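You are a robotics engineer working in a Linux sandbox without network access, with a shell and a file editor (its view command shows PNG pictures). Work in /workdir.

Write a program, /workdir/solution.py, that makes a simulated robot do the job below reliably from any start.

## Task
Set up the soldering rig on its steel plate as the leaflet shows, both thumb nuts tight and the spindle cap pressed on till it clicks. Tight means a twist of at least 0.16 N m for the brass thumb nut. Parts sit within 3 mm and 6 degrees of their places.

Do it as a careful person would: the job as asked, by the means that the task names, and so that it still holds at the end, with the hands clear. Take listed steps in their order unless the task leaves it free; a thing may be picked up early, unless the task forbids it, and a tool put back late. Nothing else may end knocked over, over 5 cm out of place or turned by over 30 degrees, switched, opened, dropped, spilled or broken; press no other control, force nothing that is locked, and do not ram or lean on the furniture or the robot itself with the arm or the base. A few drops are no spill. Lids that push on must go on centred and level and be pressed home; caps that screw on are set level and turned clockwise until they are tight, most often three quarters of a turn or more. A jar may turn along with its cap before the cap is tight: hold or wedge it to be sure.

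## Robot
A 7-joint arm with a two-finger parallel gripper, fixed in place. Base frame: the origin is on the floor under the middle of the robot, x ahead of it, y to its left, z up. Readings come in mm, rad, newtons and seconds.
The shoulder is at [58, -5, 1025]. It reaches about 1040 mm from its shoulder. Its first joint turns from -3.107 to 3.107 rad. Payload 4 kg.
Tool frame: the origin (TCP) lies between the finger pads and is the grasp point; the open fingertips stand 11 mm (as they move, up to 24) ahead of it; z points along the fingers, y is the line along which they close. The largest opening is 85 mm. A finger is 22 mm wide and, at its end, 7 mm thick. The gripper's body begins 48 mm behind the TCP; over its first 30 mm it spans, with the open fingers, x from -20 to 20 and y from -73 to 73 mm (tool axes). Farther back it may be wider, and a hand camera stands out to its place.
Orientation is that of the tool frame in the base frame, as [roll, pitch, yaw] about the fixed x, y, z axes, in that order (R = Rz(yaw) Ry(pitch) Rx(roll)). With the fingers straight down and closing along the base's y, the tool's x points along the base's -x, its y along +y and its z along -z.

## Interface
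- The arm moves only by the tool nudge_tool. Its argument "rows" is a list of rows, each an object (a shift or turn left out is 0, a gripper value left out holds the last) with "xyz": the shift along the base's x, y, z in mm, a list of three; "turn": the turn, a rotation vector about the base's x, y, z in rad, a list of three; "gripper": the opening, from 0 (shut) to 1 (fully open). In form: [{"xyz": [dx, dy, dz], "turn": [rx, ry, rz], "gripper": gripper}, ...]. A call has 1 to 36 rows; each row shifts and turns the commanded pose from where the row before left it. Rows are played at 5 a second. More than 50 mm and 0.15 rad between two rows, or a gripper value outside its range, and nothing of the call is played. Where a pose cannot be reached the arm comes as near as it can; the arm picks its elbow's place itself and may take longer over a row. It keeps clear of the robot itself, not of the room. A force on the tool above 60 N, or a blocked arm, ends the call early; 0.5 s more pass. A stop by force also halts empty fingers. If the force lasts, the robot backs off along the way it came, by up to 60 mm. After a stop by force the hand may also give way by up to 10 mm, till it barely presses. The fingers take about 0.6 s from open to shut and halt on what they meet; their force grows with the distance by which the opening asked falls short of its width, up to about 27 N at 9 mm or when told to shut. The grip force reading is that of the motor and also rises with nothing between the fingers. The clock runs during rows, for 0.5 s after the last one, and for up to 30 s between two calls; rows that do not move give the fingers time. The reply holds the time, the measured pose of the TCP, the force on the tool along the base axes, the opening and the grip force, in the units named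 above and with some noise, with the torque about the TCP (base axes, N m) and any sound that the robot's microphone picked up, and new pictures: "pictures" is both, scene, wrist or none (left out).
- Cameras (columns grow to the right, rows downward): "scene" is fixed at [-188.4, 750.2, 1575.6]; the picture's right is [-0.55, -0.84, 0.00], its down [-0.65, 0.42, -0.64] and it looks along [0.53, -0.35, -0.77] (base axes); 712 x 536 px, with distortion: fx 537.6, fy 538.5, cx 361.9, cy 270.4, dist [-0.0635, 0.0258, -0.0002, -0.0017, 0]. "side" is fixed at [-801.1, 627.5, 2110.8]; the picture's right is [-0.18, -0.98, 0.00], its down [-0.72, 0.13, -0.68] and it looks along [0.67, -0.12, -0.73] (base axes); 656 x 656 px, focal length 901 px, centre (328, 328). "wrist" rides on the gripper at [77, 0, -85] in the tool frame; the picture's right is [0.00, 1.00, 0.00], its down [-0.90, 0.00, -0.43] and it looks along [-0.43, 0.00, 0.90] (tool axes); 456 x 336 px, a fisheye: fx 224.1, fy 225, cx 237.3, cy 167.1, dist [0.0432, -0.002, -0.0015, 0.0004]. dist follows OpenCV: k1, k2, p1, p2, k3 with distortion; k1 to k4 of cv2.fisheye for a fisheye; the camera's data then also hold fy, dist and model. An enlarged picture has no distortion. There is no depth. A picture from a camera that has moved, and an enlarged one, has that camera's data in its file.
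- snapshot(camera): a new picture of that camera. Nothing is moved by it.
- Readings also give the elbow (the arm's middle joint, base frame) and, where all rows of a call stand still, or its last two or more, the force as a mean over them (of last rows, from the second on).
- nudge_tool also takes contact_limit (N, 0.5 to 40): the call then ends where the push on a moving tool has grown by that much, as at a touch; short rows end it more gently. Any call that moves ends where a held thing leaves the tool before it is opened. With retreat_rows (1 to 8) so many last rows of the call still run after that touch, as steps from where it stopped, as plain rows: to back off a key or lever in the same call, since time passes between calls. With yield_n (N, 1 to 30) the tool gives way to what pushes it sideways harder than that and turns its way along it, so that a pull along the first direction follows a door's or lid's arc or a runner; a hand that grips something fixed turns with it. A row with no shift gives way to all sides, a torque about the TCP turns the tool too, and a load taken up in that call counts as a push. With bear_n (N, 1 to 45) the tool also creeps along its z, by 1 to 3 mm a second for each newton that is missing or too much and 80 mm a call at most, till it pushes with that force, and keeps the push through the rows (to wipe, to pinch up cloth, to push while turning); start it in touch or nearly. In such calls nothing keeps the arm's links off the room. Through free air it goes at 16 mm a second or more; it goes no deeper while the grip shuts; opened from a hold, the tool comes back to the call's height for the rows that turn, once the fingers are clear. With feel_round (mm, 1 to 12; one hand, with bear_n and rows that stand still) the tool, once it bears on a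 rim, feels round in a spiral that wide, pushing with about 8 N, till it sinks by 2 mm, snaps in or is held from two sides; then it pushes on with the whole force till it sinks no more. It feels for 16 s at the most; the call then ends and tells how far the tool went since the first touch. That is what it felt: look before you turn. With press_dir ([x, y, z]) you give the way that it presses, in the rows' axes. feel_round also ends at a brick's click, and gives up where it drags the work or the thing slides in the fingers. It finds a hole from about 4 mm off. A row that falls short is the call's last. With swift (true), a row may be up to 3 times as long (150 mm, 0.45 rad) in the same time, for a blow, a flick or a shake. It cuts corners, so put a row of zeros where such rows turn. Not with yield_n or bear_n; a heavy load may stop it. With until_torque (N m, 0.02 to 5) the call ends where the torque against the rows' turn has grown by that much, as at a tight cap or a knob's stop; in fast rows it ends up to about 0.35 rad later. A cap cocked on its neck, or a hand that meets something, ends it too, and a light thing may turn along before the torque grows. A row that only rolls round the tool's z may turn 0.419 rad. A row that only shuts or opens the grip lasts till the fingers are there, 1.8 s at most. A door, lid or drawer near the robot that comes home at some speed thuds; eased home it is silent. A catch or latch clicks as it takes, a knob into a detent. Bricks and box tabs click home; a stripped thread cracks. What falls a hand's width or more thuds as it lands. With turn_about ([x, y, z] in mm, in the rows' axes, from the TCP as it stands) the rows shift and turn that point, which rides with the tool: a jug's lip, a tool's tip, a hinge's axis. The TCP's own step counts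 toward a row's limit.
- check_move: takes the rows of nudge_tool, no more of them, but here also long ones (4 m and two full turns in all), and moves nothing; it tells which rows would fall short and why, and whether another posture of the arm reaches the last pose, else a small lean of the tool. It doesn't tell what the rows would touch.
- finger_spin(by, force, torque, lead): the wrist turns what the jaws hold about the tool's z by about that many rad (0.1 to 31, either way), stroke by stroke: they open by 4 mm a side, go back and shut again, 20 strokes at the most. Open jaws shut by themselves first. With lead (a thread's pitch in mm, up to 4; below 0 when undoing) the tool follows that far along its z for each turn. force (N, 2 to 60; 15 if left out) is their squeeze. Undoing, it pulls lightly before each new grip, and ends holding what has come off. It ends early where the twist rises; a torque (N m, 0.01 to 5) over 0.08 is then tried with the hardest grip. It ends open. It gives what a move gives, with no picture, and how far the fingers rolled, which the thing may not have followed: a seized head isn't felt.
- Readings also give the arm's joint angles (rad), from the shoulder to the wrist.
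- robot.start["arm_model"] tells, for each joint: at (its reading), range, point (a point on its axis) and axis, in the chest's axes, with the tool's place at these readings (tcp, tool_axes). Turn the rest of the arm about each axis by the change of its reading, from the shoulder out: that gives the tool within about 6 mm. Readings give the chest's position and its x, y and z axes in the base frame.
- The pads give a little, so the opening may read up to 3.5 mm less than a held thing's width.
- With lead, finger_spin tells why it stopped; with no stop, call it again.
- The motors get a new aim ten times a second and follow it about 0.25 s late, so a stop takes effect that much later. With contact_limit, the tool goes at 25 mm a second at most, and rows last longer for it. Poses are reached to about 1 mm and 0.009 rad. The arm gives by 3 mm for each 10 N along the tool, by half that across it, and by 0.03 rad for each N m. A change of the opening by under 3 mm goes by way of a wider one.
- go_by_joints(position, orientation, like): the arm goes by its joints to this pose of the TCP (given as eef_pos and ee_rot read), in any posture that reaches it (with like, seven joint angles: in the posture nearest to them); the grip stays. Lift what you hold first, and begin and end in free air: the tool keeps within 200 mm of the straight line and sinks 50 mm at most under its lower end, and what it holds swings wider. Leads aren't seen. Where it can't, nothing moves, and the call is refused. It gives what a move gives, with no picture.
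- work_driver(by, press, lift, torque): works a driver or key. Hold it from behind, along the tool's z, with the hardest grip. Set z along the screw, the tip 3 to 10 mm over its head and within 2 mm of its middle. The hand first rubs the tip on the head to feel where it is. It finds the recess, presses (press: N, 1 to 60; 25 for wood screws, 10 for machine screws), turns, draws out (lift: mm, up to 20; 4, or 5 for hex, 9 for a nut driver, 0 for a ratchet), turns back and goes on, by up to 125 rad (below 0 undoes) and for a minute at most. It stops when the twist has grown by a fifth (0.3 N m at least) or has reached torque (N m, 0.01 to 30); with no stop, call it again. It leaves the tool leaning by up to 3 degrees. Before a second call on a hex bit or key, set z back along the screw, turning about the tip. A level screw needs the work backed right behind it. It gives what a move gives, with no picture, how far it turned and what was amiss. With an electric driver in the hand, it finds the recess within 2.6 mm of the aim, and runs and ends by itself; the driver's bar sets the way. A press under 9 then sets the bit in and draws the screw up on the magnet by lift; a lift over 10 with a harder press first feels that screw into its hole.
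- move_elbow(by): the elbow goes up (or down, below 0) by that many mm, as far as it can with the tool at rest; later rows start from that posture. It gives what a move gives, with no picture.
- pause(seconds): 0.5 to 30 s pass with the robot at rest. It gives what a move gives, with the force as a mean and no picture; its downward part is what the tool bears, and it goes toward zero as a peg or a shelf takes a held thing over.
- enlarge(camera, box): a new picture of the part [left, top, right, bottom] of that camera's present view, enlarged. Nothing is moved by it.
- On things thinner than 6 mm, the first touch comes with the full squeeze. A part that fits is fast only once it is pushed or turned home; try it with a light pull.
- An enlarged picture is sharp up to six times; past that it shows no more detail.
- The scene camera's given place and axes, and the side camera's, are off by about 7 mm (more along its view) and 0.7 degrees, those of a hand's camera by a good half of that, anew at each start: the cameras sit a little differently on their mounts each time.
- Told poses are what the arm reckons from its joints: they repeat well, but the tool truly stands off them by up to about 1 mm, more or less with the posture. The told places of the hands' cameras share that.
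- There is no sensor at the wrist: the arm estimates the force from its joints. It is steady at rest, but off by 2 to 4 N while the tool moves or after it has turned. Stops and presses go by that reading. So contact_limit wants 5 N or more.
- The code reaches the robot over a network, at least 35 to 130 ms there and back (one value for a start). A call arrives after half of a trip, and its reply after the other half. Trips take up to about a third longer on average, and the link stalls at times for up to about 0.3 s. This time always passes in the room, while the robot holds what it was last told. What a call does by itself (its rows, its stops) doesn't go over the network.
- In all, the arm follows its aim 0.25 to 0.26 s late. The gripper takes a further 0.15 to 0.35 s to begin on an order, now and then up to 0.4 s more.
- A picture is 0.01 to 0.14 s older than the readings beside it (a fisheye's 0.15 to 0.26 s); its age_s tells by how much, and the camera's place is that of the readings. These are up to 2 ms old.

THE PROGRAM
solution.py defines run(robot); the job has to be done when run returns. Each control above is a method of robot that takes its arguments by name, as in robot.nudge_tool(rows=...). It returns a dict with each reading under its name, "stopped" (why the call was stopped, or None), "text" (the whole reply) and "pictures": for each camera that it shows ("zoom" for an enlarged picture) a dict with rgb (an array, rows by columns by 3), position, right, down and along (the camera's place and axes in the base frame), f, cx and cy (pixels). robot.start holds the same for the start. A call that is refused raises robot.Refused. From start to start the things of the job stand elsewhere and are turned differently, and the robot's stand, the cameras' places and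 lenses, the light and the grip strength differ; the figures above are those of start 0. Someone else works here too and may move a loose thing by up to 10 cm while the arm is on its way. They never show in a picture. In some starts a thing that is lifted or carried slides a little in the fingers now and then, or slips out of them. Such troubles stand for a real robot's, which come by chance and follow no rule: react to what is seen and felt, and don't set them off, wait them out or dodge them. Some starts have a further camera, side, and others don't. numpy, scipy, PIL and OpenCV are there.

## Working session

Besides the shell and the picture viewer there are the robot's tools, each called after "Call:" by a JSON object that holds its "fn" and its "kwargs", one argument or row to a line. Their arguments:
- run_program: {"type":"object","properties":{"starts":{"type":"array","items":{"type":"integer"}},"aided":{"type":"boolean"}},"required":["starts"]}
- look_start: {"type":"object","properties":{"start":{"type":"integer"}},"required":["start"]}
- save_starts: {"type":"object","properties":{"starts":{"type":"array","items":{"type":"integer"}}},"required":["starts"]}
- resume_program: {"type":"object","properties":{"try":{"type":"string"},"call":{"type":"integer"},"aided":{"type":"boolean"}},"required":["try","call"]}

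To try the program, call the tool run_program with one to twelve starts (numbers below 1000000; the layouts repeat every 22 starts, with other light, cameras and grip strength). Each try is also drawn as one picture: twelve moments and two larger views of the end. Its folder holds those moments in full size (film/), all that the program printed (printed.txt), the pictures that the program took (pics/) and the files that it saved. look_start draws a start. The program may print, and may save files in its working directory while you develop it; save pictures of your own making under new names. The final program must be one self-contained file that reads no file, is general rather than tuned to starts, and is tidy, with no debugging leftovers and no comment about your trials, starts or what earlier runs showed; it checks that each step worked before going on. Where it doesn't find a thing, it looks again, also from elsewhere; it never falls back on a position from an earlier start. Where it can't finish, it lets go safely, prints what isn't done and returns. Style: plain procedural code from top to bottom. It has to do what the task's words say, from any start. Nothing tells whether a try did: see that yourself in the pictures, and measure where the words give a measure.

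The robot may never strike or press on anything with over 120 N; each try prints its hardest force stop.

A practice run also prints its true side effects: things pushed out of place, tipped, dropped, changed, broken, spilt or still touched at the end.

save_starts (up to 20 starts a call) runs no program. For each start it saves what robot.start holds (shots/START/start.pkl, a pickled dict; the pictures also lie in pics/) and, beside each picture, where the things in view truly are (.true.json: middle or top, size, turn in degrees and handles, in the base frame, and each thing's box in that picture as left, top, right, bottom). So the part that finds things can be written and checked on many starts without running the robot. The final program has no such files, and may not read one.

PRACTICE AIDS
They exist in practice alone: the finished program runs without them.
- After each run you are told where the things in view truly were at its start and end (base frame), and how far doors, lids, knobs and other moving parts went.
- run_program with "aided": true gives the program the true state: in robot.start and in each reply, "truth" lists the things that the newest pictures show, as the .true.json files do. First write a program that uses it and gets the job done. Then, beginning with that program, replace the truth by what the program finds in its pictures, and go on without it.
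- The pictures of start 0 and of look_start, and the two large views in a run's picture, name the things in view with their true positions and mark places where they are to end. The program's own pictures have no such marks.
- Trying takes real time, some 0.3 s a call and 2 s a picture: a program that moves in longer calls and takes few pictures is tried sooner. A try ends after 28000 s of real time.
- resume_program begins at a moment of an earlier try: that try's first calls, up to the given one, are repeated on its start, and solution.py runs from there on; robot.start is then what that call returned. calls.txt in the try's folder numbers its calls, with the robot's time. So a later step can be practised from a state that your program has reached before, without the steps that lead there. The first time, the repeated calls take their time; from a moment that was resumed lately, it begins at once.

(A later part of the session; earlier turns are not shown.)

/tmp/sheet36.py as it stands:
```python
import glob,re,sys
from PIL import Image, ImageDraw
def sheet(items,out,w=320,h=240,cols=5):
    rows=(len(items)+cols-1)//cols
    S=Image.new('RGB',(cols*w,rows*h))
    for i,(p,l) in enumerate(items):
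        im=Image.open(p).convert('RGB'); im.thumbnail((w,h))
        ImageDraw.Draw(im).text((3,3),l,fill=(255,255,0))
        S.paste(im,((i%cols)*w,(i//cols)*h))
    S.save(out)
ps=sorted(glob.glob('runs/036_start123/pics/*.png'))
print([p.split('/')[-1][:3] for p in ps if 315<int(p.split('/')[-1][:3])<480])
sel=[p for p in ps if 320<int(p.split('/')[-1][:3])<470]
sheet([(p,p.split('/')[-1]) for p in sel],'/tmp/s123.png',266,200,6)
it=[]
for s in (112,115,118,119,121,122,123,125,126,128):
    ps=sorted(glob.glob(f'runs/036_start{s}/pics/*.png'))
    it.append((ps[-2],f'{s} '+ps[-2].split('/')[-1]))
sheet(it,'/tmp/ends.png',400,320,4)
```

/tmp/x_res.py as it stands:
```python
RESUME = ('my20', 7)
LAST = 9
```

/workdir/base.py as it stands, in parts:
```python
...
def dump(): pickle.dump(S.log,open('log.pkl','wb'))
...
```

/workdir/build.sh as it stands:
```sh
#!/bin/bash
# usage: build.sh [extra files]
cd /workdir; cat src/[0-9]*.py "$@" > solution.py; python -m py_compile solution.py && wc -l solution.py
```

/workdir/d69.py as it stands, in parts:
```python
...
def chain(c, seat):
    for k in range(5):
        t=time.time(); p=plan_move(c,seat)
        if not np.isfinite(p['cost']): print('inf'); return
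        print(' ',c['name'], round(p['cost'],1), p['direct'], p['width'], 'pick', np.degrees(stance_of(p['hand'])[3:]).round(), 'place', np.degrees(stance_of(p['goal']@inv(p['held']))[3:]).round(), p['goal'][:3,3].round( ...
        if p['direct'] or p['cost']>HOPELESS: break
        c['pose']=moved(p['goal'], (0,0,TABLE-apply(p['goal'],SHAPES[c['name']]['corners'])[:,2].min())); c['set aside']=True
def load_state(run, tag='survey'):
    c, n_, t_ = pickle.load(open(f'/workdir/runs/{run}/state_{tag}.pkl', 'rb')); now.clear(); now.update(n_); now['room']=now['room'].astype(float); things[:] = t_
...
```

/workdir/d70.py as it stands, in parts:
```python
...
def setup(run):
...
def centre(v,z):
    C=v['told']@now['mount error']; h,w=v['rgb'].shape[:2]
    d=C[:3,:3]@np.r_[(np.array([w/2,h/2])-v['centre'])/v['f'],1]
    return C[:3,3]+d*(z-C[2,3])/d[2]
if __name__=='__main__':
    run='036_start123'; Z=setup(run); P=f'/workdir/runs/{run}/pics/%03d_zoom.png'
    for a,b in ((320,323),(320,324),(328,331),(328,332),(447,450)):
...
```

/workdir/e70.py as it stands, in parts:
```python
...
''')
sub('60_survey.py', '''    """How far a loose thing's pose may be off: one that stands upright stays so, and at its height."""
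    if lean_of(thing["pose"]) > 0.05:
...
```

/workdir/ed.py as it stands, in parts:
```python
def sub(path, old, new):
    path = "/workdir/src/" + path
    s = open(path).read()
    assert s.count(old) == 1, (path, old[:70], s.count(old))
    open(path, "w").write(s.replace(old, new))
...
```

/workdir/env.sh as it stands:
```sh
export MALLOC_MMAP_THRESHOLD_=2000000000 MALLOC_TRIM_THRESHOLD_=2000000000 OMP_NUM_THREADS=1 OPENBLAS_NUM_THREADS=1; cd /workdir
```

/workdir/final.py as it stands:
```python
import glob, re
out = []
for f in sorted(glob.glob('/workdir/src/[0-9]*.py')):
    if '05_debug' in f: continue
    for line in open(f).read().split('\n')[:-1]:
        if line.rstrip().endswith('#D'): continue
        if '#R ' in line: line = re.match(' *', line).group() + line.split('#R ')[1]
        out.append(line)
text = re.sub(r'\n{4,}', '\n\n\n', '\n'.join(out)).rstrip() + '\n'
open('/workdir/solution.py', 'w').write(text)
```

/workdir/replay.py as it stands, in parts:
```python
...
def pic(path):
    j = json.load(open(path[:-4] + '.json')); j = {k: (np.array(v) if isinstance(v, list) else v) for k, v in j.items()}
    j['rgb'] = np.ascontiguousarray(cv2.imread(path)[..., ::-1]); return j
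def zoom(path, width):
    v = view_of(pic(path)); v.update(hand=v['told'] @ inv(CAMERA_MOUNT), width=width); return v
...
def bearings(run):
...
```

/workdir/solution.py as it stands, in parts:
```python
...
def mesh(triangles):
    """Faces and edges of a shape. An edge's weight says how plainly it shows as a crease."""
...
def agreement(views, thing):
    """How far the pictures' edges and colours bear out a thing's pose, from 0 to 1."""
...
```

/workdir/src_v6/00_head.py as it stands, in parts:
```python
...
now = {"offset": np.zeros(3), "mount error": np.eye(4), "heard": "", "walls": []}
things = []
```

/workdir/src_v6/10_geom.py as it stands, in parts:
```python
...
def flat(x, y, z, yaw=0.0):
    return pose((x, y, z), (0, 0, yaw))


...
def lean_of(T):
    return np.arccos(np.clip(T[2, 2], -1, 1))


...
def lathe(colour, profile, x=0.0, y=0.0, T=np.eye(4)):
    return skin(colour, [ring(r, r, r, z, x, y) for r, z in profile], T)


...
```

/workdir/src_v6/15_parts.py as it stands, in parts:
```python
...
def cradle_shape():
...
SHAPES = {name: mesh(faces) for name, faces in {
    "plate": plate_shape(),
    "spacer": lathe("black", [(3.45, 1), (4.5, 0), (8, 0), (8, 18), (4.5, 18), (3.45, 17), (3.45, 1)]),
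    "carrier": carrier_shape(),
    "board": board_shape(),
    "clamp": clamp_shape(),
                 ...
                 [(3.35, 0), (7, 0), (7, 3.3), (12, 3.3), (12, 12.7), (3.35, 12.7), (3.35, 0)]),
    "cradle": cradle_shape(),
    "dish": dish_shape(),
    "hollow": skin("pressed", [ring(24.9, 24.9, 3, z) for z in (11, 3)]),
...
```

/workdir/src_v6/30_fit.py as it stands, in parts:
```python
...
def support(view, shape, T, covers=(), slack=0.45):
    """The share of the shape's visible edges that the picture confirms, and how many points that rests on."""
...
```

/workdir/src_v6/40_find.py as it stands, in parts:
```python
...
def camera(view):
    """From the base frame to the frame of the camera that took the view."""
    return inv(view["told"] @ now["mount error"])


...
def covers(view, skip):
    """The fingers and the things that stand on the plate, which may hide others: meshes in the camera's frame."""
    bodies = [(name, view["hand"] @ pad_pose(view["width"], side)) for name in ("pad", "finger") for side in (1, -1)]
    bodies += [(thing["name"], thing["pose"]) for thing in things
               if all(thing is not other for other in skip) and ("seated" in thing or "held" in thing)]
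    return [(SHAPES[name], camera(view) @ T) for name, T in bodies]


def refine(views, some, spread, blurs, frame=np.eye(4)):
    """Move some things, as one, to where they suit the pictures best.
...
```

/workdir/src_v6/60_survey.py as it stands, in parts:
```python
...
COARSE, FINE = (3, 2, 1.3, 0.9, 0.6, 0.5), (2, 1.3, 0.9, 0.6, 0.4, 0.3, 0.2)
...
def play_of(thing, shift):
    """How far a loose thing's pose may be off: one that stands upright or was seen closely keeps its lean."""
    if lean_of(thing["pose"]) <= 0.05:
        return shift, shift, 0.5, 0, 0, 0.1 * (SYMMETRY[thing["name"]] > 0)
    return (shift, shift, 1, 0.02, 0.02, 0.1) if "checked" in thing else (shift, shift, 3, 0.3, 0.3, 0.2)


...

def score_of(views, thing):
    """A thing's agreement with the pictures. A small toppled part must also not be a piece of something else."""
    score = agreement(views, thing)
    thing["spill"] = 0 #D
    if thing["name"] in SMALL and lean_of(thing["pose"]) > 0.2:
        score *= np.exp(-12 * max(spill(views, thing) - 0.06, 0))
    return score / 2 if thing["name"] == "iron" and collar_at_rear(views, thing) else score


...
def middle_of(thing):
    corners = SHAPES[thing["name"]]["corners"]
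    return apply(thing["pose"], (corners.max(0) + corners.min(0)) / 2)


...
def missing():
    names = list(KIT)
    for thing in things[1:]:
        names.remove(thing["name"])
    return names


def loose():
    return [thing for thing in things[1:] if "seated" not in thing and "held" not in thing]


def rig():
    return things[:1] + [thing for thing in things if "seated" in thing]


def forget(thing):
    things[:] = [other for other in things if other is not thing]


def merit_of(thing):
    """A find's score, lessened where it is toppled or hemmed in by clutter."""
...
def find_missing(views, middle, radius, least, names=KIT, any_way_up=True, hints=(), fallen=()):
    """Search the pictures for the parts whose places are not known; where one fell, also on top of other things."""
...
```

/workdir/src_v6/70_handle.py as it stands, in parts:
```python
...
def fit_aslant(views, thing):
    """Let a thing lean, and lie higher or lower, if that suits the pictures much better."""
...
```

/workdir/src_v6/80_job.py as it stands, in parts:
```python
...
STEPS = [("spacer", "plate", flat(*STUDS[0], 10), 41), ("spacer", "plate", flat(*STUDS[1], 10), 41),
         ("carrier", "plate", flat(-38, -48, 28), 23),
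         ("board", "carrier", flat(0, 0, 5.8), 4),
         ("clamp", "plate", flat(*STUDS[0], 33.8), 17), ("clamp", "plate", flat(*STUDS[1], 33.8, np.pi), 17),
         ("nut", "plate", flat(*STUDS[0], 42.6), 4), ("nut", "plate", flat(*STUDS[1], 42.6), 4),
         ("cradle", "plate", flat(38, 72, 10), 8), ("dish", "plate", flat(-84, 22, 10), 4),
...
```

```bash
cd /workdir; . ./env.sh; cat > e71.py <<'E'
from ed import *
sub("15_parts.py", '''    "cradle": cradle_shape(),
''', '''    "boss": lathe("brass", [(7, 12.7), (7, 16), (0, 16)]),
    "cradle": cradle_shape(),
''')
sub("60_survey.py", '''def score_of(views, thing):''', '''def boss_on_top(views, nut):
    """Whether the pictures show a nut's boss on the face that its pose has flat."""
    shares, counts = np.transpose([
        support(view, SHAPES["boss"], camera(view) @ nut["pose"], covers(view, [nut])) for view in views])
    return shares @ counts / (counts.sum() + 10) > 0.3


def score_of(views, thing):''')
sub("60_survey.py", '''    return score / 2 if thing["name"] == "iron"''', '''    if thing["name"] == "nut" and lean_of(thing["pose"]) < 0.5 and boss_on_top(views, thing):
        return score / 3
    return score / 2 if thing["name"] == "iron"''')
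E
python3 e71.py; ./build.sh; grep -l my20 *.py; cat $(grep -l my20 d*.py | head -1); head -20 d2.py; sed -n 270,300p runs/036_start123/calls.txt | awk '{printf "%s:%s ", $1,$4}'; cat src/05_debug.py
```

```text
1961 solution.py
d66.py
from replay import *
from crops import zoom_calls
n_,t_=pickle.load(open('/tmp/s20b.pkl','rb'))
c=t_.pop(); n_['fallen']={'cradle': np.array([639.,396,810])}
n_['lens']=pic('/workdir/runs/033_start20/pics/000_wrist.png')
print({k:(v if k!='rgb' else v.shape) for k,v in n_['lens'].items()})
os.makedirs('/workdir/runs/my20',exist_ok=True)
pickle.dump((300,n_,t_),open('/workdir/runs/my20/state_7.pkl','wb'))
d2.say = lambda *a: None
run='031_start34'
c, n_, t_ = pickle.load(open(f'/workdir/runs/{run}/state_8.pkl', 'rb')); now.clear(); now.update(n_); things[:] = t_
forget([t for t in things if t['name']=='dish'][0]); ZC=dict(zoom_calls(run))
for ks,w,mid in (([521,524],0,[341,453,778.]),):
    V=[zoom(ZC[k],w) for k in ks]
    find_missing(V,np.array(mid),50,0.1,['dish'],fallen={'dish':np.array(mid)}); t=things[-1]; print(t['name'],np.degrees(lean_of(t['pose'])),t['score'])
import pickle, glob, json, time, sys, os
from lib import mont
from truth import truth
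for _f in sorted(glob.glob('/workdir/src/[0-9]*.py')): exec(compile(open(_f).read(),_f,'exec'))
np.set_printoptions(precision=2, suppress=True, linewidth=200)
R=np.radians
def load(path):
    L=pickle.load(open(path,'rb'))
    for v in L: v['slopes']=slopes(v['rgb'],1.0)
    return L
def survey_log(i): return load(glob.glob(f'/workdir/runs/0[01][089]_start{i}/log.pkl')[0] if i!=8 and i!=0 else f'/workdir/runs/{"009" if i==8 else "008"}_start{i}/log.pkl')
NAMES={'steel base plate':'plate','green carrier plate':'carrier','blue repair board':'board','black spacer':'spacer','red toe clamp':'clamp','reel spindle':'spindle','blue solder spool':'spool','square steel dish':'dish','yellow tip sponge':'sponge','brass wool tin':'tin','shut flux jar':'jar','grey iron cradle':'cradle','cordless iron':'iron','brass thumb nut':'nut'}
def true_pose(t):
    n=NAMES[t['name']]; T=flat(t['centre'][0],t['centre'][1],t['foot_top_z'][0],R(t['yaw']))
    if n=='clamp': T=T@flat(0,0,0,np.pi)@flat(-7,0,0)
    if n=='iron': T=T@flat(0,0,0,np.pi)
    return n,T
def true_poses(i): return [true_pose(t)+(t['tilt'],) for t in truth(i%22)]
def draw(view,items,scale=1,covers=(),img=None,gain=1):
    im=np.clip(view['rgb'][...,::-1]*float(gain),0,255).astype('u1').copy() if img is None else img
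270:nudge_tool 271:nudge_tool 272:finger_spin 273:finger_spin 274:finger_spin 275:finger_spin 276:nudge_tool 277:nudge_tool 278:enlarge 279:enlarge 280:nudge_tool 281:nudge_tool 282:enlarge 283:nudge_tool 284:nudge_tool 285:enlarge 286:enlarge 287:nudge_tool 288:nudge_tool 289:nudge_tool 290:enlarge 291:nudge_tool 292:nudge_tool 293:enlarge 294:enlarge 295:nudge_tool 296:nudge_tool 297:nudge_tool 298:nudge_tool 299:nudge_tool 300:enlarge import pickle, time #D
np.set_printoptions(precision=2, suppress=True, linewidth=200) #D
DEBUG = dict(calls=0, shown=0) #D
def say(*a): #D
    print(f"[{DEBUG['calls']}]", *[round(float(x), 2) if isinstance(x, (float, np.floating)) else x for x in a]) #D
class Counting: #D
    def __init__(self, robot): self.robot, self.start, self.Refused = robot, robot.start, robot.Refused #D
    def __getattr__(self, name): #D
        def call(**kw): #D
            DEBUG["calls"] += 1 #D
            reply = getattr(self.robot, name)(**kw) #D
            if reply.get("truth"): DEBUG["truth"] = reply["truth"] #D
            extra = [l for l in reply["text"].split("\n") if l.split(":")[0] not in KNOWN_LINES] if name not in ("enlarge", "snapshot", "check_move") else [] #D
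            if extra: say("   +", name, extra) #D
            if reply.get("stopped"): say("   >", name, reply.get("stopped")[:70]) #D
            return reply #D
        return call #D
def show(view, some, tag): #D
    im = np.ascontiguousarray(np.clip(view["rgb"][..., ::-1] * 1.3, 0, 255).astype("u1")) #D
    for thing in some: #D
        _, px, _, w = edge_points(view, SHAPES[thing["name"]], camera(view) @ thing["pose"], 200, covers(view, [thing])) #D
        for q, ww in zip(px, w): cv2.circle(im, tuple(int(v) for v in np.round(q * 16)), 9, (255, 0, 255) if ww > .5 else (255, 255, 0), -1, cv2.LINE_AA, 4) #D
    cv2.putText(im, f"{DEBUG['calls']} {tag}", (4, 16), 0, .55, (0, 0, 255), 2) #D
    cv2.imwrite(f"d{DEBUG['calls']:04d}_{tag}.jpg", im) #D
def save_state(tag): #D
    pickle.dump((DEBUG["calls"], {k: (v.astype("f2") if "room" in k or k == "remoteness" else v) for k, v in now.items()}, things), open(f"state_{tag}.pkl", "wb")); say("STATE", tag) #D
def six(T): return np.r_[T[:3, 3], np.degrees(Rotation.from_matrix(T[:3, :3]).as_rotvec())] #D
KNOWN_LINES = ("clock", "eef_pos", "ee_rot", "ft_force", "mean force", "ft_torque", "width", "gripper_force", "joint angles", "elbow", "chest position", "chest axes", "joints allow a turn about the tool's z of", "stopped", "fingers rolled", "strokes", "truth") #D
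TRUE_NAMES = dict(plate="base plate", spacer="spacer", carrier="carrier", board="board", clamp="clamp", nut="nut", cradle="cradle", dish="dish", jar="jar", tin="wool tin", sponge="sponge", spindle="reel spindle", spool="spool", cap="cap", iron="cordless") #D
def true_error(thing): #D
    same = [t for t in DEBUG.get("truth", []) if TRUE_NAMES[thing["name"]] in t["name"]] #D
    if not same: return "" #D
    t = min(same, key=lambda t: norm(t["centre"] - middle_of(thing))) #D
    return f"TRUE d={np.round(t['centre'] - middle_of(thing), 1)} tilt={t['tilt']}/{np.degrees(lean_of(thing['pose'])):.0f}" #D
```

```bash
cd /workdir; . ./env.sh; cat > d72.py <<'E'
from replay import *
import copy
d2.say = lambda *a: None
run='036_start123'; bearings(run); print(missing())
now['lens']=pic(f'/workdir/runs/{run}/pics/000_wrist.png')
plate=things[0]
for name,base,seat,_ in STEPS[:7]:
    c=[t for t in loose() if t['name']==name]
    t=max(c,key=lambda t:t['pose'][2,3]); b=[x for x in rig() if x['name']==base][0]
    t.update(pose=b['pose']@seat,seated=True)
nut=[t for t in loose() if t['name']=='nut'][0]
nut.update(pose=flat(204.4,406.3,737.4),disturbed=True); nut.pop('checked',None); now['fallen']={'nut':np.array([230.,440,800])}
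os.makedirs('/workdir/runs/my123',exist_ok=True)
pickle.dump((279,dict(now),list(things)),open('/workdir/runs/my123/state_6.pkl','wb'))
P=f'/workdir/runs/{run}/pics/%03d_zoom.png'
for a,b,c in ((320,323,324),(328,331,332)):
    V=[zoom(P%a,45),zoom(P%b,45)]
    nut=[t for t in loose() if t['name']=='nut'][0]
    refine(V,[nut],play_of(nut,3),(4,3)+FINE); fit_aslant(V,nut); s=score_of(V[1:],nut); print('score',s,np.degrees(lean_of(nut['pose'])))
    forget(nut); V[1]=zoom(P%c,45); nut['score']=1.2*score_of(V,nut)
    find_missing(V,middle_of(nut),20 if s>.3 else 50,0.1,['nut'],hints=[nut]*int(s>.1),fallen={'nut':middle_of(nut)})
    t=things[-1]; print(t is nut,t['name'],t['pose'][:3,3],np.degrees(lean_of(t['pose'])),t['score'],merit_of(t),flush=True); t['checked']=True
exec(open('d69.py').read().split('def load_state')[0].replace('from replay import *',''))
chain(things[-1],plate['pose']@STEPS[7][2])
E
time timeout 170 python3 d72.py
```

```text
[]
score 0.09522644053200376 2.3798701101724553e-05
False nut [204.25 406.27 752.94] 179.66508029284287 0.2553310666874722 0.17813475012182028
score 0.2597844099232857 179.32836397715775
True nut [203.64 406.25 751.56] 179.32836397715775 0.32825851555475455 0.22824192922119324
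  nut 10.1 False 24 pick [-60. -34.   0.] place [-285.   55.    0.] [507. 296. 754.] 90 2.4
  nut 12.1 False 24 pick [-274.  -34.  -12.] place [-285.   55.    0.] [510. 290. 740.] 0 1.3
  nut 0.0 True 24 pick [-283.    0.    0.] place [-96.   0.  -0.] [350. 352. 788.] 0 0.6
real	1m50.583s
user	1m49.892s
sys	0m1.012s
```

```bash
cd /workdir; . ./env.sh; printf "RESUME = ('my123', 6)\nLAST = 8\n" > /tmp/x_res.py; ./build.sh /tmp/x_res.py; tail -3 solution.py
```

```text
1963 solution.py
    print(" " * 2500) #D
RESUME = ('my123', 6)
LAST = 8
```

Call:
{"fn": "resume_program", "kwargs": {
  "try": "036_start123",
  "call": 279
}}

```text
start 123: the program ran to its end; ended at 1030 s after 89 calls; force stops 0; side effects: none; picture: runs/037_start123/film.png
truly, at the start (base frame, mm): steel base plate middle [369.0, 404.0, 765.0], turned -46.0 degrees; green carrier plate middle [272.0, 302.0, 758.0], turned -49.0 degrees; blue repair board middle [204.0, 583.0, 758.0], turned -44.0 degrees; black spacer middle [65.0, 621.0, 749.0], turned -43.0 degrees; red toe clamp middle [133.0, 566.0, 757.0], turned -44.0 degrees; black spacer middle [209.0, 273.0, 749.0], turned -177.0 degrees; red toe clamp middle [184.0, 515.0, 757.0], turned -44.0 degrees; reel spindle middle [306.0, 572.0, 767.0], turned 21.0 degrees; blue solder spool middle [455.0, 227.0, 754.0], turned 40.0 degrees; square steel dish middle [243.0, 664.0, 746.0], turned 38.0 degrees; yellow tip sponge middle [394.0, 716.0, 749.0], turned 49.0 degrees; brass wool tin middle [533.0, 58.0, 755.0], turned -79.0 degrees; shut flux jar middle [581.0, 380.0, 760.0], turned 56.0 degrees; grey iron cradle middle [658.0, 281.0, 757.0], turned -77.0 degrees; cordless iron middle [493.0, 135.0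, 749.0], turned -120.0 degrees; brass thumb nut middle [57.0, 494.0, 754.0], turned 11.0 degrees
truly, at the end (base frame, mm): steel base plate middle [369.0, 404.0, 765.0], turned -46.0 degrees; green carrier plate middle [307.0, 398.0, 773.0], turned 134.0 degrees; blue repair board middle [307.0, 398.0, 776.0], turned -46.0 degrees; black spacer middle [351.0, 353.0, 760.0], turned 20.0 degrees; red toe clamp middle [346.0, 358.0, 779.0], turned -46.0 degrees; black spacer middle [265.0, 442.0, 760.0], turned 166.0 degrees; red toe clamp middle [269.0, 437.0, 779.0], turned 130.0 degrees; reel spindle middle [306.0, 572.0, 767.0], turned 21.0 degrees; blue solder spool middle [455.0, 227.0, 754.0], turned 40.0 degrees; square steel dish middle [243.0, 664.0, 746.0], turned 38.0 degrees; yellow tip sponge middle [394.0, 716.0, 749.0], turned 49.0 degrees; brass wool tin middle [533.0, 58.0, 755.0], turned -79.0 degrees; shut flux jar middle [581.0, 380.0, 760.0], turned 56.0 degrees; grey iron cradle middle [658.0, 281.0, 757.0], turned -77.0 degrees; cordless iron middle [493.0, 135.0, 749.0], turned -120.0 degrees; brass thumb nut middle [265.0, 442.0, 789.0], turned -21.0 degrees
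```

```bash
cd /workdir; . ./env.sh; cut -c1-190 runs/037_start123/printed.txt | grep -v '^ *$' | head -80; python3 - <<'E'
import glob
from PIL import Image, ImageDraw
exec(open('/tmp/sheet36.py').read().split("ps=sorted")[0])
ps=sorted(glob.glob('runs/037_start123/pics/*zoom*.png'))[-30:]
sheet([(p,p.split('/')[-1]) for p in ps],'/tmp/s37.png',220,220,6)
E
python3 final.py; python3 -m py_compile solution.py; awk 'length>120' solution.py; diff solution_036.py solution.py
```

```text
[279] STATE survey
[279] check nut [204.4 406.3 737.4] 0.3 835.0
[285]   aslant 0.31 0.31 [-0.23 -0.04 -0.22] [-0.02  0.86  0.  ]
[285]   two views [0. 0. 0.] [-0.19 -0.08 -0.56] z -3.16 0.29
[285]   near view [-0.26 -0.08 -0.56] 0.09 [0.63 0.53] 
[286]   aslant 0.25 0.29 [-0.72 -0.28 -1.62] [0.23 1.11 0.  ]
[286]   aslant 0.01 0.28 [-18.91 -15.52 -34.7 ] [0.92 0.59 0.  ]
[286]   aslant 0.13 0.15 [-1.04 -0.42 -0.23] [-1.9  11.35 -0.  ]
[286]   aslant 0.0 0.0 [0. 0. 0.] [ 0.  0. -0.]
[286]   aslant 0.01 0.03 [-10.21  -5.98  -8.68] [21.19 14.66 -0.  ]
[286]   aslant 0.1 0.11 [ 0.51  0.33 -0.19] [-4.83 -5.04  0.  ]
[286]   aslant 0.0 0.0 [0. 0. 0.] [ 0. -0. -0.]
[286]   aslant 0.02 0.08 [-8.23 -6.4  -0.5 ] [17.3  10.57 -0.  ]
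[286]   aslant 0.14 0.27 [-4.   -0.06 -1.57] [ -4.87 -22.42  -0.  ]
[286]   aslant 0.0 0.0 [-0. -0.  0.] [0. 0. 0.]
[286]   aslant 0.01 0.03 [ -7.06  -5.29 -16.07] [-13.79   6.98  -0.  ]
[286]   aslant 0.26 0.26 [ 0.   -0.11 -0.03] [0.97 0.48 0.  ]
[286]   aslant 0.01 0.14 [-10.36  -1.71   0.27] [-4.53 13.38 -0.  ]
[286]   aslant 0.0 0.07 [12.27 -5.29  4.62] [ -8.04 -14.32   0.  ]
[286] found nut [204.31 406.21 752.78] 179.21 0.27 0.19 
[286] nut cost 10.11 False gap 6 pick [-103.82  -34.22   -0.04] place [-285.4   55.     0. ]
[293]   aslant 0.32 0.32 [ 0.01  0.   -0.02] [-0.06 -0.01 -0.  ]
[293]   two views [-0.24  0.1  -0.79] [-0.02  0.14 -1.11] z 11.67 0.3
[293]   near view [ 0.4  -0.   -1.11] 0.34 [0.67 0.58] 
[295]   down [ 0.55  0.27 -0.    0.   -0.01  0.01] [ 0.1 -0.7 -0.6]
[296]   gripped 23.9 24 [ 0.53  0.32  0.13  0.   -0.01  0.01] [ 0.2 -0.5 -0.2]
[299]   as gripped 0.0 
[299]   up or down 0.64 0.59 [ 0.89 -0.56 -0.52]
[299]   in hand [-0.07 -0.    0.06] 1.06 0.64 
[305]   as gripped 0.0 
[305]   up or down 0.69 0.64 [ 0.15 -0.4  -0.97]
[305]   in hand [-0.05  0.02  0.09] 0.86 0.69 
[309] nut cost 12.14 False gap 6 pick [-274.39  -34.39  -12.15] place [-284.82   55.      0.  ]
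[312]   ELBOW 137.4 222.41
[313]    + move_elbow ['out of reach, approached as far as the arm can: row 1']
[313]   elbow now 184.57
[317]   ELBOW 126.23 178.24
[318]    + move_elbow ['out of reach, approached as far as the arm can: row 1']
[318]   elbow now 152.11
[320]   aslant 0.43 0.43 [-0.   -0.02  0.02] [ 1.01 -2.72  0.  ]
[320]   two views [ 0.55 -0.35 -0.08] [ 0.81  2.11 -0.35] z 11.65 0.41
[320]   near view [ 0.82  2.41 -0.34] 0.4 [0.73 0.56] 
[322]   down [-1.21  0.   -1.12  0.01 -0.03  0.05] [-0.2 -0.3  3.1]
[323]   gripped 23.2 24 [-0.95  0.01 -1.3   0.13 -0.14  0.08] [ 0.1 -0.4  2.7]
[326]   as gripped 0.0 
[326]   up or down 0.69 0.62 [-0.33  0.66 -0.44]
[326]   in hand [-0.22 -0.14 -0.03] 1.02 0.69 
[331]   as gripped 0.0 
[331]   up or down 0.7 0.65 [ 0.09 -0.24 -0.85]
[331]   in hand [-0.25 -0.13 -0.03] 1.07 0.7 
[335] nut cost 0.0 True gap 6 pick [-283.15    0.      0.  ] place [-96.5   0.   -0. ]
[342]   aslant 0.39 0.39 [-0.04 -0.04  0.07] [-0.12  0.35 -0.  ]
[342]   two views [-0.  0.  0.] [0.52 0.39 0.79] z 0.79 0.28
[342]   near view [0.6  0.39 0.78] 0.42 [0.74 0.61] 
[344]   down [-0.44 -0.91 -0.31  0.21 -0.11  0.13] [ 0.1 -0.8 -0.6]
[345]   gripped 23.2 24 [-0.57 -0.85 -0.21  0.21 -0.11  0.13] [ 0.6 -0.7 -0.2]
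[348]   as gripped 0.0 
[348]   up or down 0.76 0.18 [ 0.23 -0.42 -8.14]
[348]   in hand [-0.52  0.09  0.34] 0.1 0.76 
[354]   as gripped 0.0 
[354]   up or down 0.74 0.2 [-0.37  0.24 -8.21]
[354]   in hand [-0.48  0.05  0.3 ] -0.02 0.74 
[355]   rig [-0.41  0.08  0.8 ] [-0.    0.03  0.17] 0.59 
[355] STATE hover355
[357]   aim [-0.11  0.09  6.34] [1.5 1.5 0.6]
[358]   lowered [0.59 0.09 0.84] [ 2.3 -0.9  1.9]
[359]   spun 17.63
[360]   spun 15.71
[361]    > finger_spin the twist at the wrist rose to the torque asked for
[361]   spun 4.28
[362]    > finger_spin the twist at the wrist rose to the torque asked for
[365]   rig [ 0.36 -0.29 -0.88] [-0.01 -0.01  0.18] 0.52 
[366]   up or down 0.75 0.21 [-0.17  0.11  8.37]
[366]   placed [0.14 0.26 0.16] [0.25 0.39 0.  ] 0.21 [0.7  0.19] 
[366]   aslant 0.21 0.21 [ 0.01 -0.    0.19] [0.35 0.51 0.  ]
Step 8: the nut is in place.
[366] STATE 7
Not done: cradle, dish, jar, tin, sponge, spindle, spool, cap, iron
239a240
>     "boss": lathe("brass", [(7, 12.7), (7, 16), (0, 16)]),
1256a1258,1264
> def boss_on_top(views, nut):
>     """Whether the pictures show a nut's boss on the face that its pose has flat."""
>     shares, counts = np.transpose([
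>         support(view, SHAPES["boss"], camera(view) @ nut["pose"], covers(view, [nut])) for view in views])
>     return shares @ counts / (counts.sum() + 10) > 0.3
> 
> 
1261a1270,1271
>     if thing["name"] == "nut" and lean_of(thing["pose"]) < 0.5 and boss_on_top(views, thing):
>         return score / 3
```

View /tmp/s37.png

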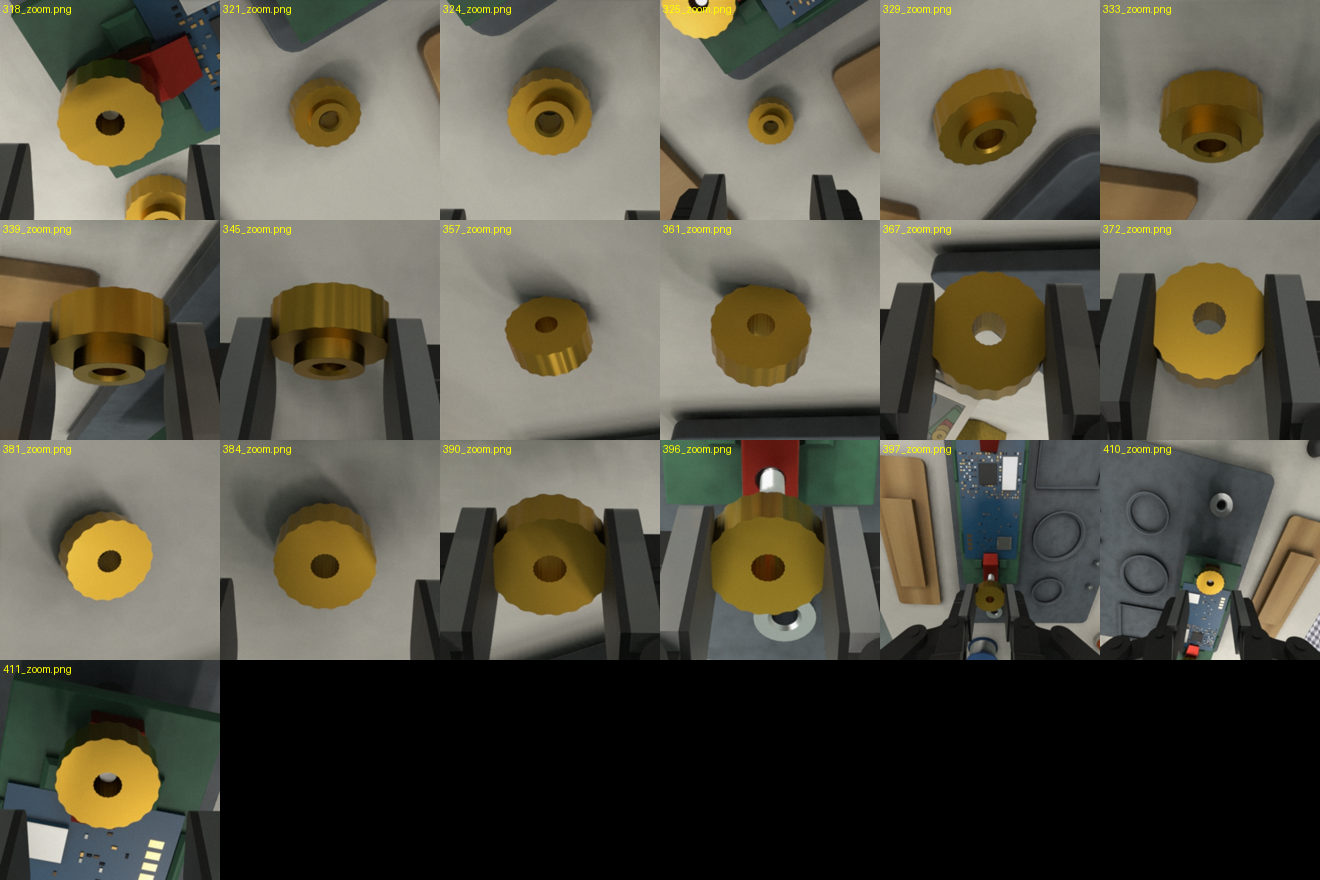

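Call:
{"fn": "run_program", "kwargs": {
  "starts": [124,127,129,130],
  "aided": false
}}

```text
start 124: the program ran to its end; ended at 1144 s after 481 calls; force stops 0; side effects: none; picture: runs/038_start124/film.png
truly, at the start (base frame, mm): steel base plate middle [410.0, 382.0, 765.0], turned -45.0 degrees; green carrier plate middle [294.0, 270.0, 758.0], turned -50.0 degrees; blue repair board middle [249.0, 539.0, 758.0], turned -45.0 degrees; black spacer middle [283.0, 695.0, 749.0], turned 30.0 degrees; red toe clamp middle [177.0, 523.0, 757.0], turned -45.0 degrees; black spacer middle [311.0, 571.0, 749.0], turned 11.0 degrees; red toe clamp middle [228.0, 472.0, 757.0], turned -45.0 degrees; reel spindle middle [106.0, 629.0, 767.0], turned -92.0 degrees; blue solder spool middle [407.0, 181.0, 754.0], turned 97.0 degrees; square steel dish middle [375.0, 644.0, 746.0], turned -62.0 degrees; yellow tip sponge middle [429.0, 572.0, 749.0], turned 107.0 degrees; brass wool tin middle [513.0, 13.0, 755.0], turned -64.0 degrees; shut flux jar middle [602.0, 296.0, 760.0], turned 150.0 degrees; grey iron cradle middle [760.0, 240.0, 757.0], turned 80.0 degrees; cordless iron middle [588.0, 123.0, 749.0], turned -166.0 degrees; brass thumb nut middle [65.0, 432.0, 746.0], turned -173.0 degrees
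truly, at the end (base frame, mm): steel base plate middle [410.0, 382.0, 765.0], turned -45.0 degrees; green carrier plate middle [349.0, 375.0, 773.0], turned 135.0 degrees; blue repair board middle [349.0, 375.0, 776.0], turned -45.0 degrees; black spacer middle [306.0, 418.0, 760.0], turned 75.0 degrees; red toe clamp middle [311.0, 414.0, 779.0], turned 136.0 degrees; black spacer middle [393.0, 331.0, 760.0], turned 66.0 degrees; red toe clamp middle [389.0, 336.0, 779.0], turned -45.0 degrees; reel spindle middle [440.0, 290.0, 781.0], turned -77.0 degrees; blue solder spool middle [440.0, 290.0, 782.0], turned -117.0 degrees; square steel dish middle [366.0, 457.0, 757.0], turned -45.0 degrees; yellow tip sponge middle [366.0, 458.0, 763.0], turned 45.0 degrees; brass wool tin middle [419.0, 403.0, 766.0], turned 67.0 degrees; shut flux jar middle [470.0, 354.0, 771.0], turned 150.0 degrees; grey iron cradle middle [488.0, 406.0, 768.0], turned -45.0 degrees; cordless iron middle [462.0, 431.0, 786.0], turned -45.0 degrees; brass thumb nut middle [305.0, 418.0, 789.0], turned -76.0 degrees
Step 1: the spacer is in place.
Step 2: the spacer is in place.
Step 3: the carrier is in place.
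Step 4: the board is in place.
Step 5: the clamp is in place.
Step 6: the clamp is in place.
Step 7: the nut is in place.
Step 8: the nut is in place.
Step 9: the cradle is in place.
Step 10: the dish is in place.
Step 11: the jar is in place.
Step 12: the tin is in place.
Step 13: the sponge is in place.
Step 14: the spindle is in place.
Step 15: the spool is in place.
Step 16: the cap is in place.
Step 17: the iron is in place.

start 127: the program ran to its end; ended at 1353 s after 589 calls; force stops 0; side effects: none; picture: runs/038_start127/film.png
truly, at the start (base frame, mm): steel base plate middle [538.0, 391.0, 765.0], turned -45.0 degrees; green carrier plate middle [405.0, 313.0, 758.0], turned -44.0 degrees; blue repair board middle [379.0, 537.0, 758.0], turned -47.0 degrees; black spacer middle [245.0, 634.0, 749.0], turned -100.0 degrees; red toe clamp middle [307.0, 524.0, 757.0], turned -47.0 degrees; black spacer middle [409.0, 627.0, 749.0], turned -60.0 degrees; red toe clamp middle [356.0, 471.0, 757.0], turned -47.0 degrees; reel spindle middle [502.0, 637.0, 767.0], turned -57.0 degrees; blue solder spool middle [526.0, 178.0, 754.0], turned 97.0 degrees; square steel dish middle [332.0, 677.0, 746.0], turned 173.0 degrees; yellow tip sponge middle [552.0, 573.0, 749.0], turned -178.0 degrees; brass wool tin middle [802.0, 344.0, 755.0], turned -163.0 degrees; shut flux jar middle [613.0, 212.0, 760.0], turned -43.0 degrees; grey iron cradle middle [692.0, 142.0, 757.0], turned -143.0 degrees; cordless iron middle [746.0, 258.0, 749.0], turned 136.0 degrees; brass thumb nut middle [205.0, 576.0, 746.0], turned 154.0 degrees
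truly, at the end (base frame, mm): steel base plate middle [538.0, 391.0, 765.0], turned -45.0 degrees; green carrier plate middle [477.0, 384.0, 773.0], turned 136.0 degrees; blue repair board middle [477.0, 384.0, 777.0], turned -44.0 degrees; black spacer middle [522.0, 340.0, 760.0], turned -23.0 degrees; red toe clamp middle [516.0, 346.0, 779.0], turned -45.0 degrees; black spacer middle [433.0, 427.0, 760.0], turned -21.0 degrees; red toe clamp middle [438.0, 422.0, 779.0], turned 136.0 degrees; reel spindle middle [568.0, 300.0, 781.0], turned 3.0 degrees; blue solder spool middle [569.0, 300.0, 782.0], turned 123.0 degrees; square steel dish middle [494.0, 466.0, 757.0], turned 135.0 degrees; yellow tip sponge middle [493.0, 466.0, 763.0], turned -135.0 degrees; brass wool tin middle [547.0, 412.0, 766.0], turned 169.0 degrees; shut flux jar middle [597.0, 363.0, 771.0], turned 3.0 degrees; grey iron cradle middle [615.0, 415.0, 768.0], turned 135.0 degrees; cordless iron middle [589.0, 441.0, 786.0], turned -45.0 degrees; brass thumb nut middle [521.0, 340.0, 789.0], turned 92.0 degrees
Step 1: the spacer is in place.
Step 2: the spacer is in place.
Step 3: the carrier is in place.
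Step 4: the board is in place.
The clamp has slipped out of the fingers.
The clamp is not where it was; the table is searched.
Step 5: the clamp is in place.
Step 6: the clamp is in place.
Step 7: the nut is in place.
Step 8: the nut is in place.
Step 9: the cradle is in place.
Step 10: the dish is in place.
Step 11: the jar is in place.
Step 12: the tin is in place.
Step 13: the sponge is in place.
Step 14: the spindle is in place.
The spool has slipped out of the fingers.
The spool is not where it was; the table is searched.
Step 15: the spool is in place.
Step 16: the cap is in place.
Step 17: the iron is in place.

start 129: the program ran to its end; ended at 1349 s after 576 calls; force stops 0; side effects: none; picture: runs/038_start129/film.png
truly, at the start (base frame, mm): steel base plate middle [293.0, 480.0, 765.0], turned -49.0 degrees; green carrier plate middle [183.0, 368.0, 758.0], turned -50.0 degrees; blue repair board middle [122.0, 630.0, 758.0], turned -41.0 degrees; black spacer middle [21.0, 521.0, 757.0], turned 101.0 degrees; red toe clamp middle [52.0, 609.0, 757.0], turned -41.0 degrees; black spacer middle [320.0, 698.0, 749.0], turned -161.0 degrees; red toe clamp middle [106.0, 562.0, 757.0], turned -41.0 degrees; reel spindle middle [296.0, 804.0, 767.0], turned 43.0 degrees; blue solder spool middle [481.0, 167.0, 754.0], turned -87.0 degrees; square steel dish middle [450.0, 542.0, 746.0], turned 117.0 degrees; yellow tip sponge middle [222.0, 831.0, 749.0], turned -28.0 degrees; brass wool tin middle [694.0, 354.0, 755.0], turned 144.0 degrees; shut flux jar middle [177.0, 691.0, 760.0], turned -87.0 degrees; grey iron cradle middle [672.0, 442.0, 757.0], turned 16.0 degrees; cordless iron middle [526.0, 352.0, 749.0], turned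 -134.0 degrees; brass thumb nut middle [248.0, 705.0, 746.0], turned -125.0 degrees
truly, at the end (base frame, mm): steel base plate middle [293.0, 480.0, 765.0], turned -49.0 degrees; green carrier plate middle [231.0, 478.0, 773.0], turned 131.0 degrees; blue repair board middle [231.0, 478.0, 777.0], turned -49.0 degrees; black spacer middle [272.0, 431.0, 760.0], turned -178.0 degrees; red toe clamp middle [195.0, 520.0, 779.0], turned 131.0 degrees; black spacer middle [191.0, 525.0, 760.0], turned -101.0 degrees; red toe clamp middle [267.0, 436.0, 779.0], turned -51.0 degrees; reel spindle middle [315.0, 386.0, 781.0], turned -52.0 degrees; blue solder spool middle [315.0, 386.0, 782.0], turned -86.0 degrees; square steel dish middle [255.0, 558.0, 757.0], turned 131.0 degrees; yellow tip sponge middle [255.0, 558.0, 763.0], turned 40.0 degrees; brass wool tin middle [304.0, 501.0, 766.0], turned 154.0 degrees; shut flux jar middle [349.0, 448.0, 771.0], turned -17.0 degrees; grey iron cradle middle [372.0, 499.0, 768.0], turned 131.0 degrees; cordless iron middle [349.0, 526.0, 786.0], turned -49.0 degrees; brass thumb nut middle [272.0, 431.0, 789.0], turned -96.0 degrees
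Step 1: the spacer is in place.
Step 2: the spacer is in place.
Step 3: the carrier is in place.
Step 4: the board is in place.
Step 5: the clamp is in place.
Step 6: the clamp is in place.
Step 7: the nut is in place.
Step 8: the nut is in place.
Step 9: the cradle is in place.
Step 10: the dish is in place.
Step 11: the jar is in place.
Step 12: the tin is in place.
Step 13: the sponge is in place.
Step 14: the spindle is in place.
Step 15: the spool is in place.
Step 16: the cap is in place.
Step 17: the iron is in place.

start 130: the program ran to its end; ended at 1143 s after 402 calls; force stops 0; side effects: none; picture: runs/038_start130/film.png
truly, at the start (base frame, mm): steel base plate middle [421.0, 513.0, 765.0], turned -52.0 degrees; green carrier plate middle [288.0, 413.0, 758.0], turned -50.0 degrees; blue repair board middle [249.0, 680.0, 758.0], turned -45.0 degrees; black spacer middle [183.0, 483.0, 749.0], turned -176.0 degrees; red toe clamp middle [177.0, 664.0, 757.0], turned -45.0 degrees; black spacer middle [479.0, 636.0, 749.0], turned 135.0 degrees; red toe clamp middle [228.0, 613.0, 757.0], turned -45.0 degrees; reel spindle middle [92.0, 683.0, 767.0], turned -106.0 degrees; blue solder spool middle [393.0, 307.0, 754.0], turned 27.0 degrees; square steel dish middle [333.0, 761.0, 746.0], turned 99.0 degrees; yellow tip sponge middle [285.0, 848.0, 749.0], turned 108.0 degrees; brass wool tin middle [539.0, 256.0, 755.0], turned 89.0 degrees; shut flux jar middle [557.0, 370.0, 760.0], turned -36.0 degrees; grey iron cradle middle [639.0, 396.0, 757.0], turned 20.0 degrees; cordless iron middle [733.0, 352.0, 749.0], turned -157.0 degrees; brass thumb nut middle [280.0, 607.0, 748.0], turned -121.0 degrees
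truly, at the end (base frame, mm): steel base plate middle [421.0, 513.0, 765.0], turned -52.0 degrees; green carrier plate middle [360.0, 513.0, 773.0], turned -52.0 degrees; blue repair board middle [360.0, 513.0, 777.0], turned -52.0 degrees; black spacer middle [398.0, 465.0, 760.0], turned -143.0 degrees; red toe clamp middle [393.0, 470.0, 779.0], turned -51.0 degrees; black spacer middle [322.0, 562.0, 760.0], turned -152.0 degrees; red toe clamp middle [326.0, 557.0, 779.0], turned 128.0 degrees; reel spindle middle [92.0, 683.0, 767.0], turned -106.0 degrees; blue solder spool middle [393.0, 307.0, 754.0], turned 27.0 degrees; square steel dish middle [333.0, 761.0, 746.0], turned 99.0 degrees; yellow tip sponge middle [285.0, 848.0, 749.0], turned 108.0 degrees; brass wool tin middle [539.0, 256.0, 755.0], turned 89.0 degrees; shut flux jar middle [557.0, 370.0, 760.0], turned -36.0 degrees; grey iron cradle middle [639.0, 396.0, 757.0], turned 20.0 degrees; cordless iron middle [733.0, 352.0, 749.0], turned -157.0 degrees; brass thumb nut middle [280.0, 607.0, 748.0], turned -121.0 degrees
Step 1: the spacer is in place.
Step 2: the spacer is in place.
Step 3: the carrier is in place.
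Step 4: the board is in place.
Step 5: the clamp is in place.
Step 6: the clamp is in place.
Step 7: the nut is in place.
Not done: nut, cradle, dish, jar, tin, sponge, spindle, spool, cap, iron
```

```bash
cd /workdir; . ./env.sh; cp solution.py solution_038.py; cat > d73.py <<'E'
from d70 import *
from PIL import Image, ImageDraw
exec(open('/tmp/sheet36.py').read().split("ps=sorted")[0])
run='038_start130'
ps=sorted(glob.glob(f'runs/{run}/pics/*zoom*.png'))[-48:]
sheet([(p,p.split('/')[-1]) for p in ps],'/tmp/s130.png',170,170,8)
RIM=mesh(lathe("brass", [(7, 12.7), (7, 16), (0, 16)]))
setup(run); t0=time.time()
for p in ps[-24:]:
    if time.time()-t0>25: break
    v=zoom(p,45); at=centre(v,748)
    if norm(at[:2]-[280,607])>15: continue
    t=dict(name='nut',pose=flat(280,607,742))
    refine([v],[t],(3,3,3,.3,.3,0),(6,4,3)+FINE)
    s,c=support(v,RIM,camera(v)@t['pose'],covers(v,[t]))
    print(p[-12:],t['pose'][:3,3].round(1),round(np.degrees(lean_of(t['pose']))),round(agreement([v],t),2),'boss',round(s*c/(c+10),2),flush=True)
E
timeout 60 python3 d73.py; tail -75 runs/038_start130/calls.txt | awk '{printf "%s:%s:%s ", $1,$2,substr($4,1,3)}'
```

```text
375_zoom.png [278.5 608.9 742.6] 17 0.39 boss 0.12
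379_zoom.png [278.2 609.  742.6] 16 0.43 boss 0.03
382_zoom.png [278.9 608.3 743.1] 16 0.2 boss 0.03
383_zoom.png [278.  608.2 742.7] 13 0.08 boss 0.23
388_zoom.png [278.4 608.8 742.7] 17 0.31 boss 0.03
391_zoom.png [278.4 609.2 743. ] 16 0.43 boss 0.06
395_zoom.png [278.2 608.8 742.8] 16 0.43 boss 0.03
398_zoom.png [278.8 608.3 743. ] 16 0.22 boss 0.04
399_zoom.png [278.  608.3 742.2] 12 0.08 boss 0.25
404_zoom.png [278.3 608.7 743.1] 17 0.32 boss 0.03
407_zoom.png [278.5 609.  742.6] 16 0.43 boss 0.06
411_zoom.png [278.  608.9 742.7] 16 0.43 boss 0.03
414_zoom.png [278.9 608.3 743.4] 16 0.2 boss 0.03
415_zoom.png [278.  608.3 742.8] 13 0.08 boss 0.24
419_zoom.png [278.4 608.7 742.8] 17 0.34 boss 0.03
423_zoom.png [278.6 609.1 742.6] 17 0.41 boss 0.16
427_zoom.png [278.4 608.9 742.2] 16 0.43 boss 0.03
430_zoom.png [278.9 608.2 743.1] 16 0.2 boss 0.04
431_zoom.png [277.6 608.5 741.9] 12 0.08 boss 0.25
435_zoom.png [278.2 609.  742.6] 17 0.34 boss 0.03
438_zoom.png [278.4 609.1 742.2] 17 0.39 boss 0.13
443_zoom.png [278.  608.9 742.8] 16 0.42 boss 0.03
446_zoom.png [279.  608.2 743.3] 16 0.2 boss 0.05
447_zoom.png [280.3 608.  744.7] 19 0.04 boss 0.12
328:894.3:nud 329:894.4:enl 330:895.7:nud 331:896.9:nud 332:897.0:enl 333:900.8:nud 334:903.1:nud 335:904.3:nud 336:904.4:enl 337:905.7:nud 338:906.8:nud 339:906.9:enl 340:908.6:enl 341:939.8:nud 342:942.5:nud 343:943.7:nud 344:943.8:enl 345:945.0:nud 346:946.1:nud 347:946.2:enl 348:950.1:nud 349:952.5:nud 350:953.6:nud 351:953.7:enl 352:954.9:nud 353:956.1:nud 354:956.2:enl 355:958.0:enl 356:989.1:nud 357:991.7:nud 358:992.9:nud 359:993.0:enl 360:995.0:nud 361:996.9:nud 362:997.0:enl 363:1000.9:nud 364:1003.5:nud 365:1004.7:nud 366:1004.8:enl 367:1006.1:nud 368:1007.2:nud 369:1007.3:enl 370:1009.1:enl 371:1040.4:nud 372:1042.3:nud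 373:1043.5:nud 374:1043.5:enl 375:1044.7:nud 376:1045.9:nud 377:1045.9:enl 378:1050.9:nud 379:1053.2:nud 380:1054.4:nud 381:1054.5:enl 382:1055.7:nud 383:1056.9:nud 384:1057.0:enl 385:1058.6:enl 386:1089.8:nud 387:1091.6:nud 388:1092.8:nud 389:1092.9:enl 390:1094.1:nud 391:1095.3:nud 392:1095.4:enl 393:1099.1:nud 394:1101.0:nud 395:1102.1:nud 396:1102.2:enl 397:1103.5:nud 398:1104.6:nud 399:1104.7:enl 400:1106.3:enl 401:1141.7:nud 402:1142.9:nud 
```

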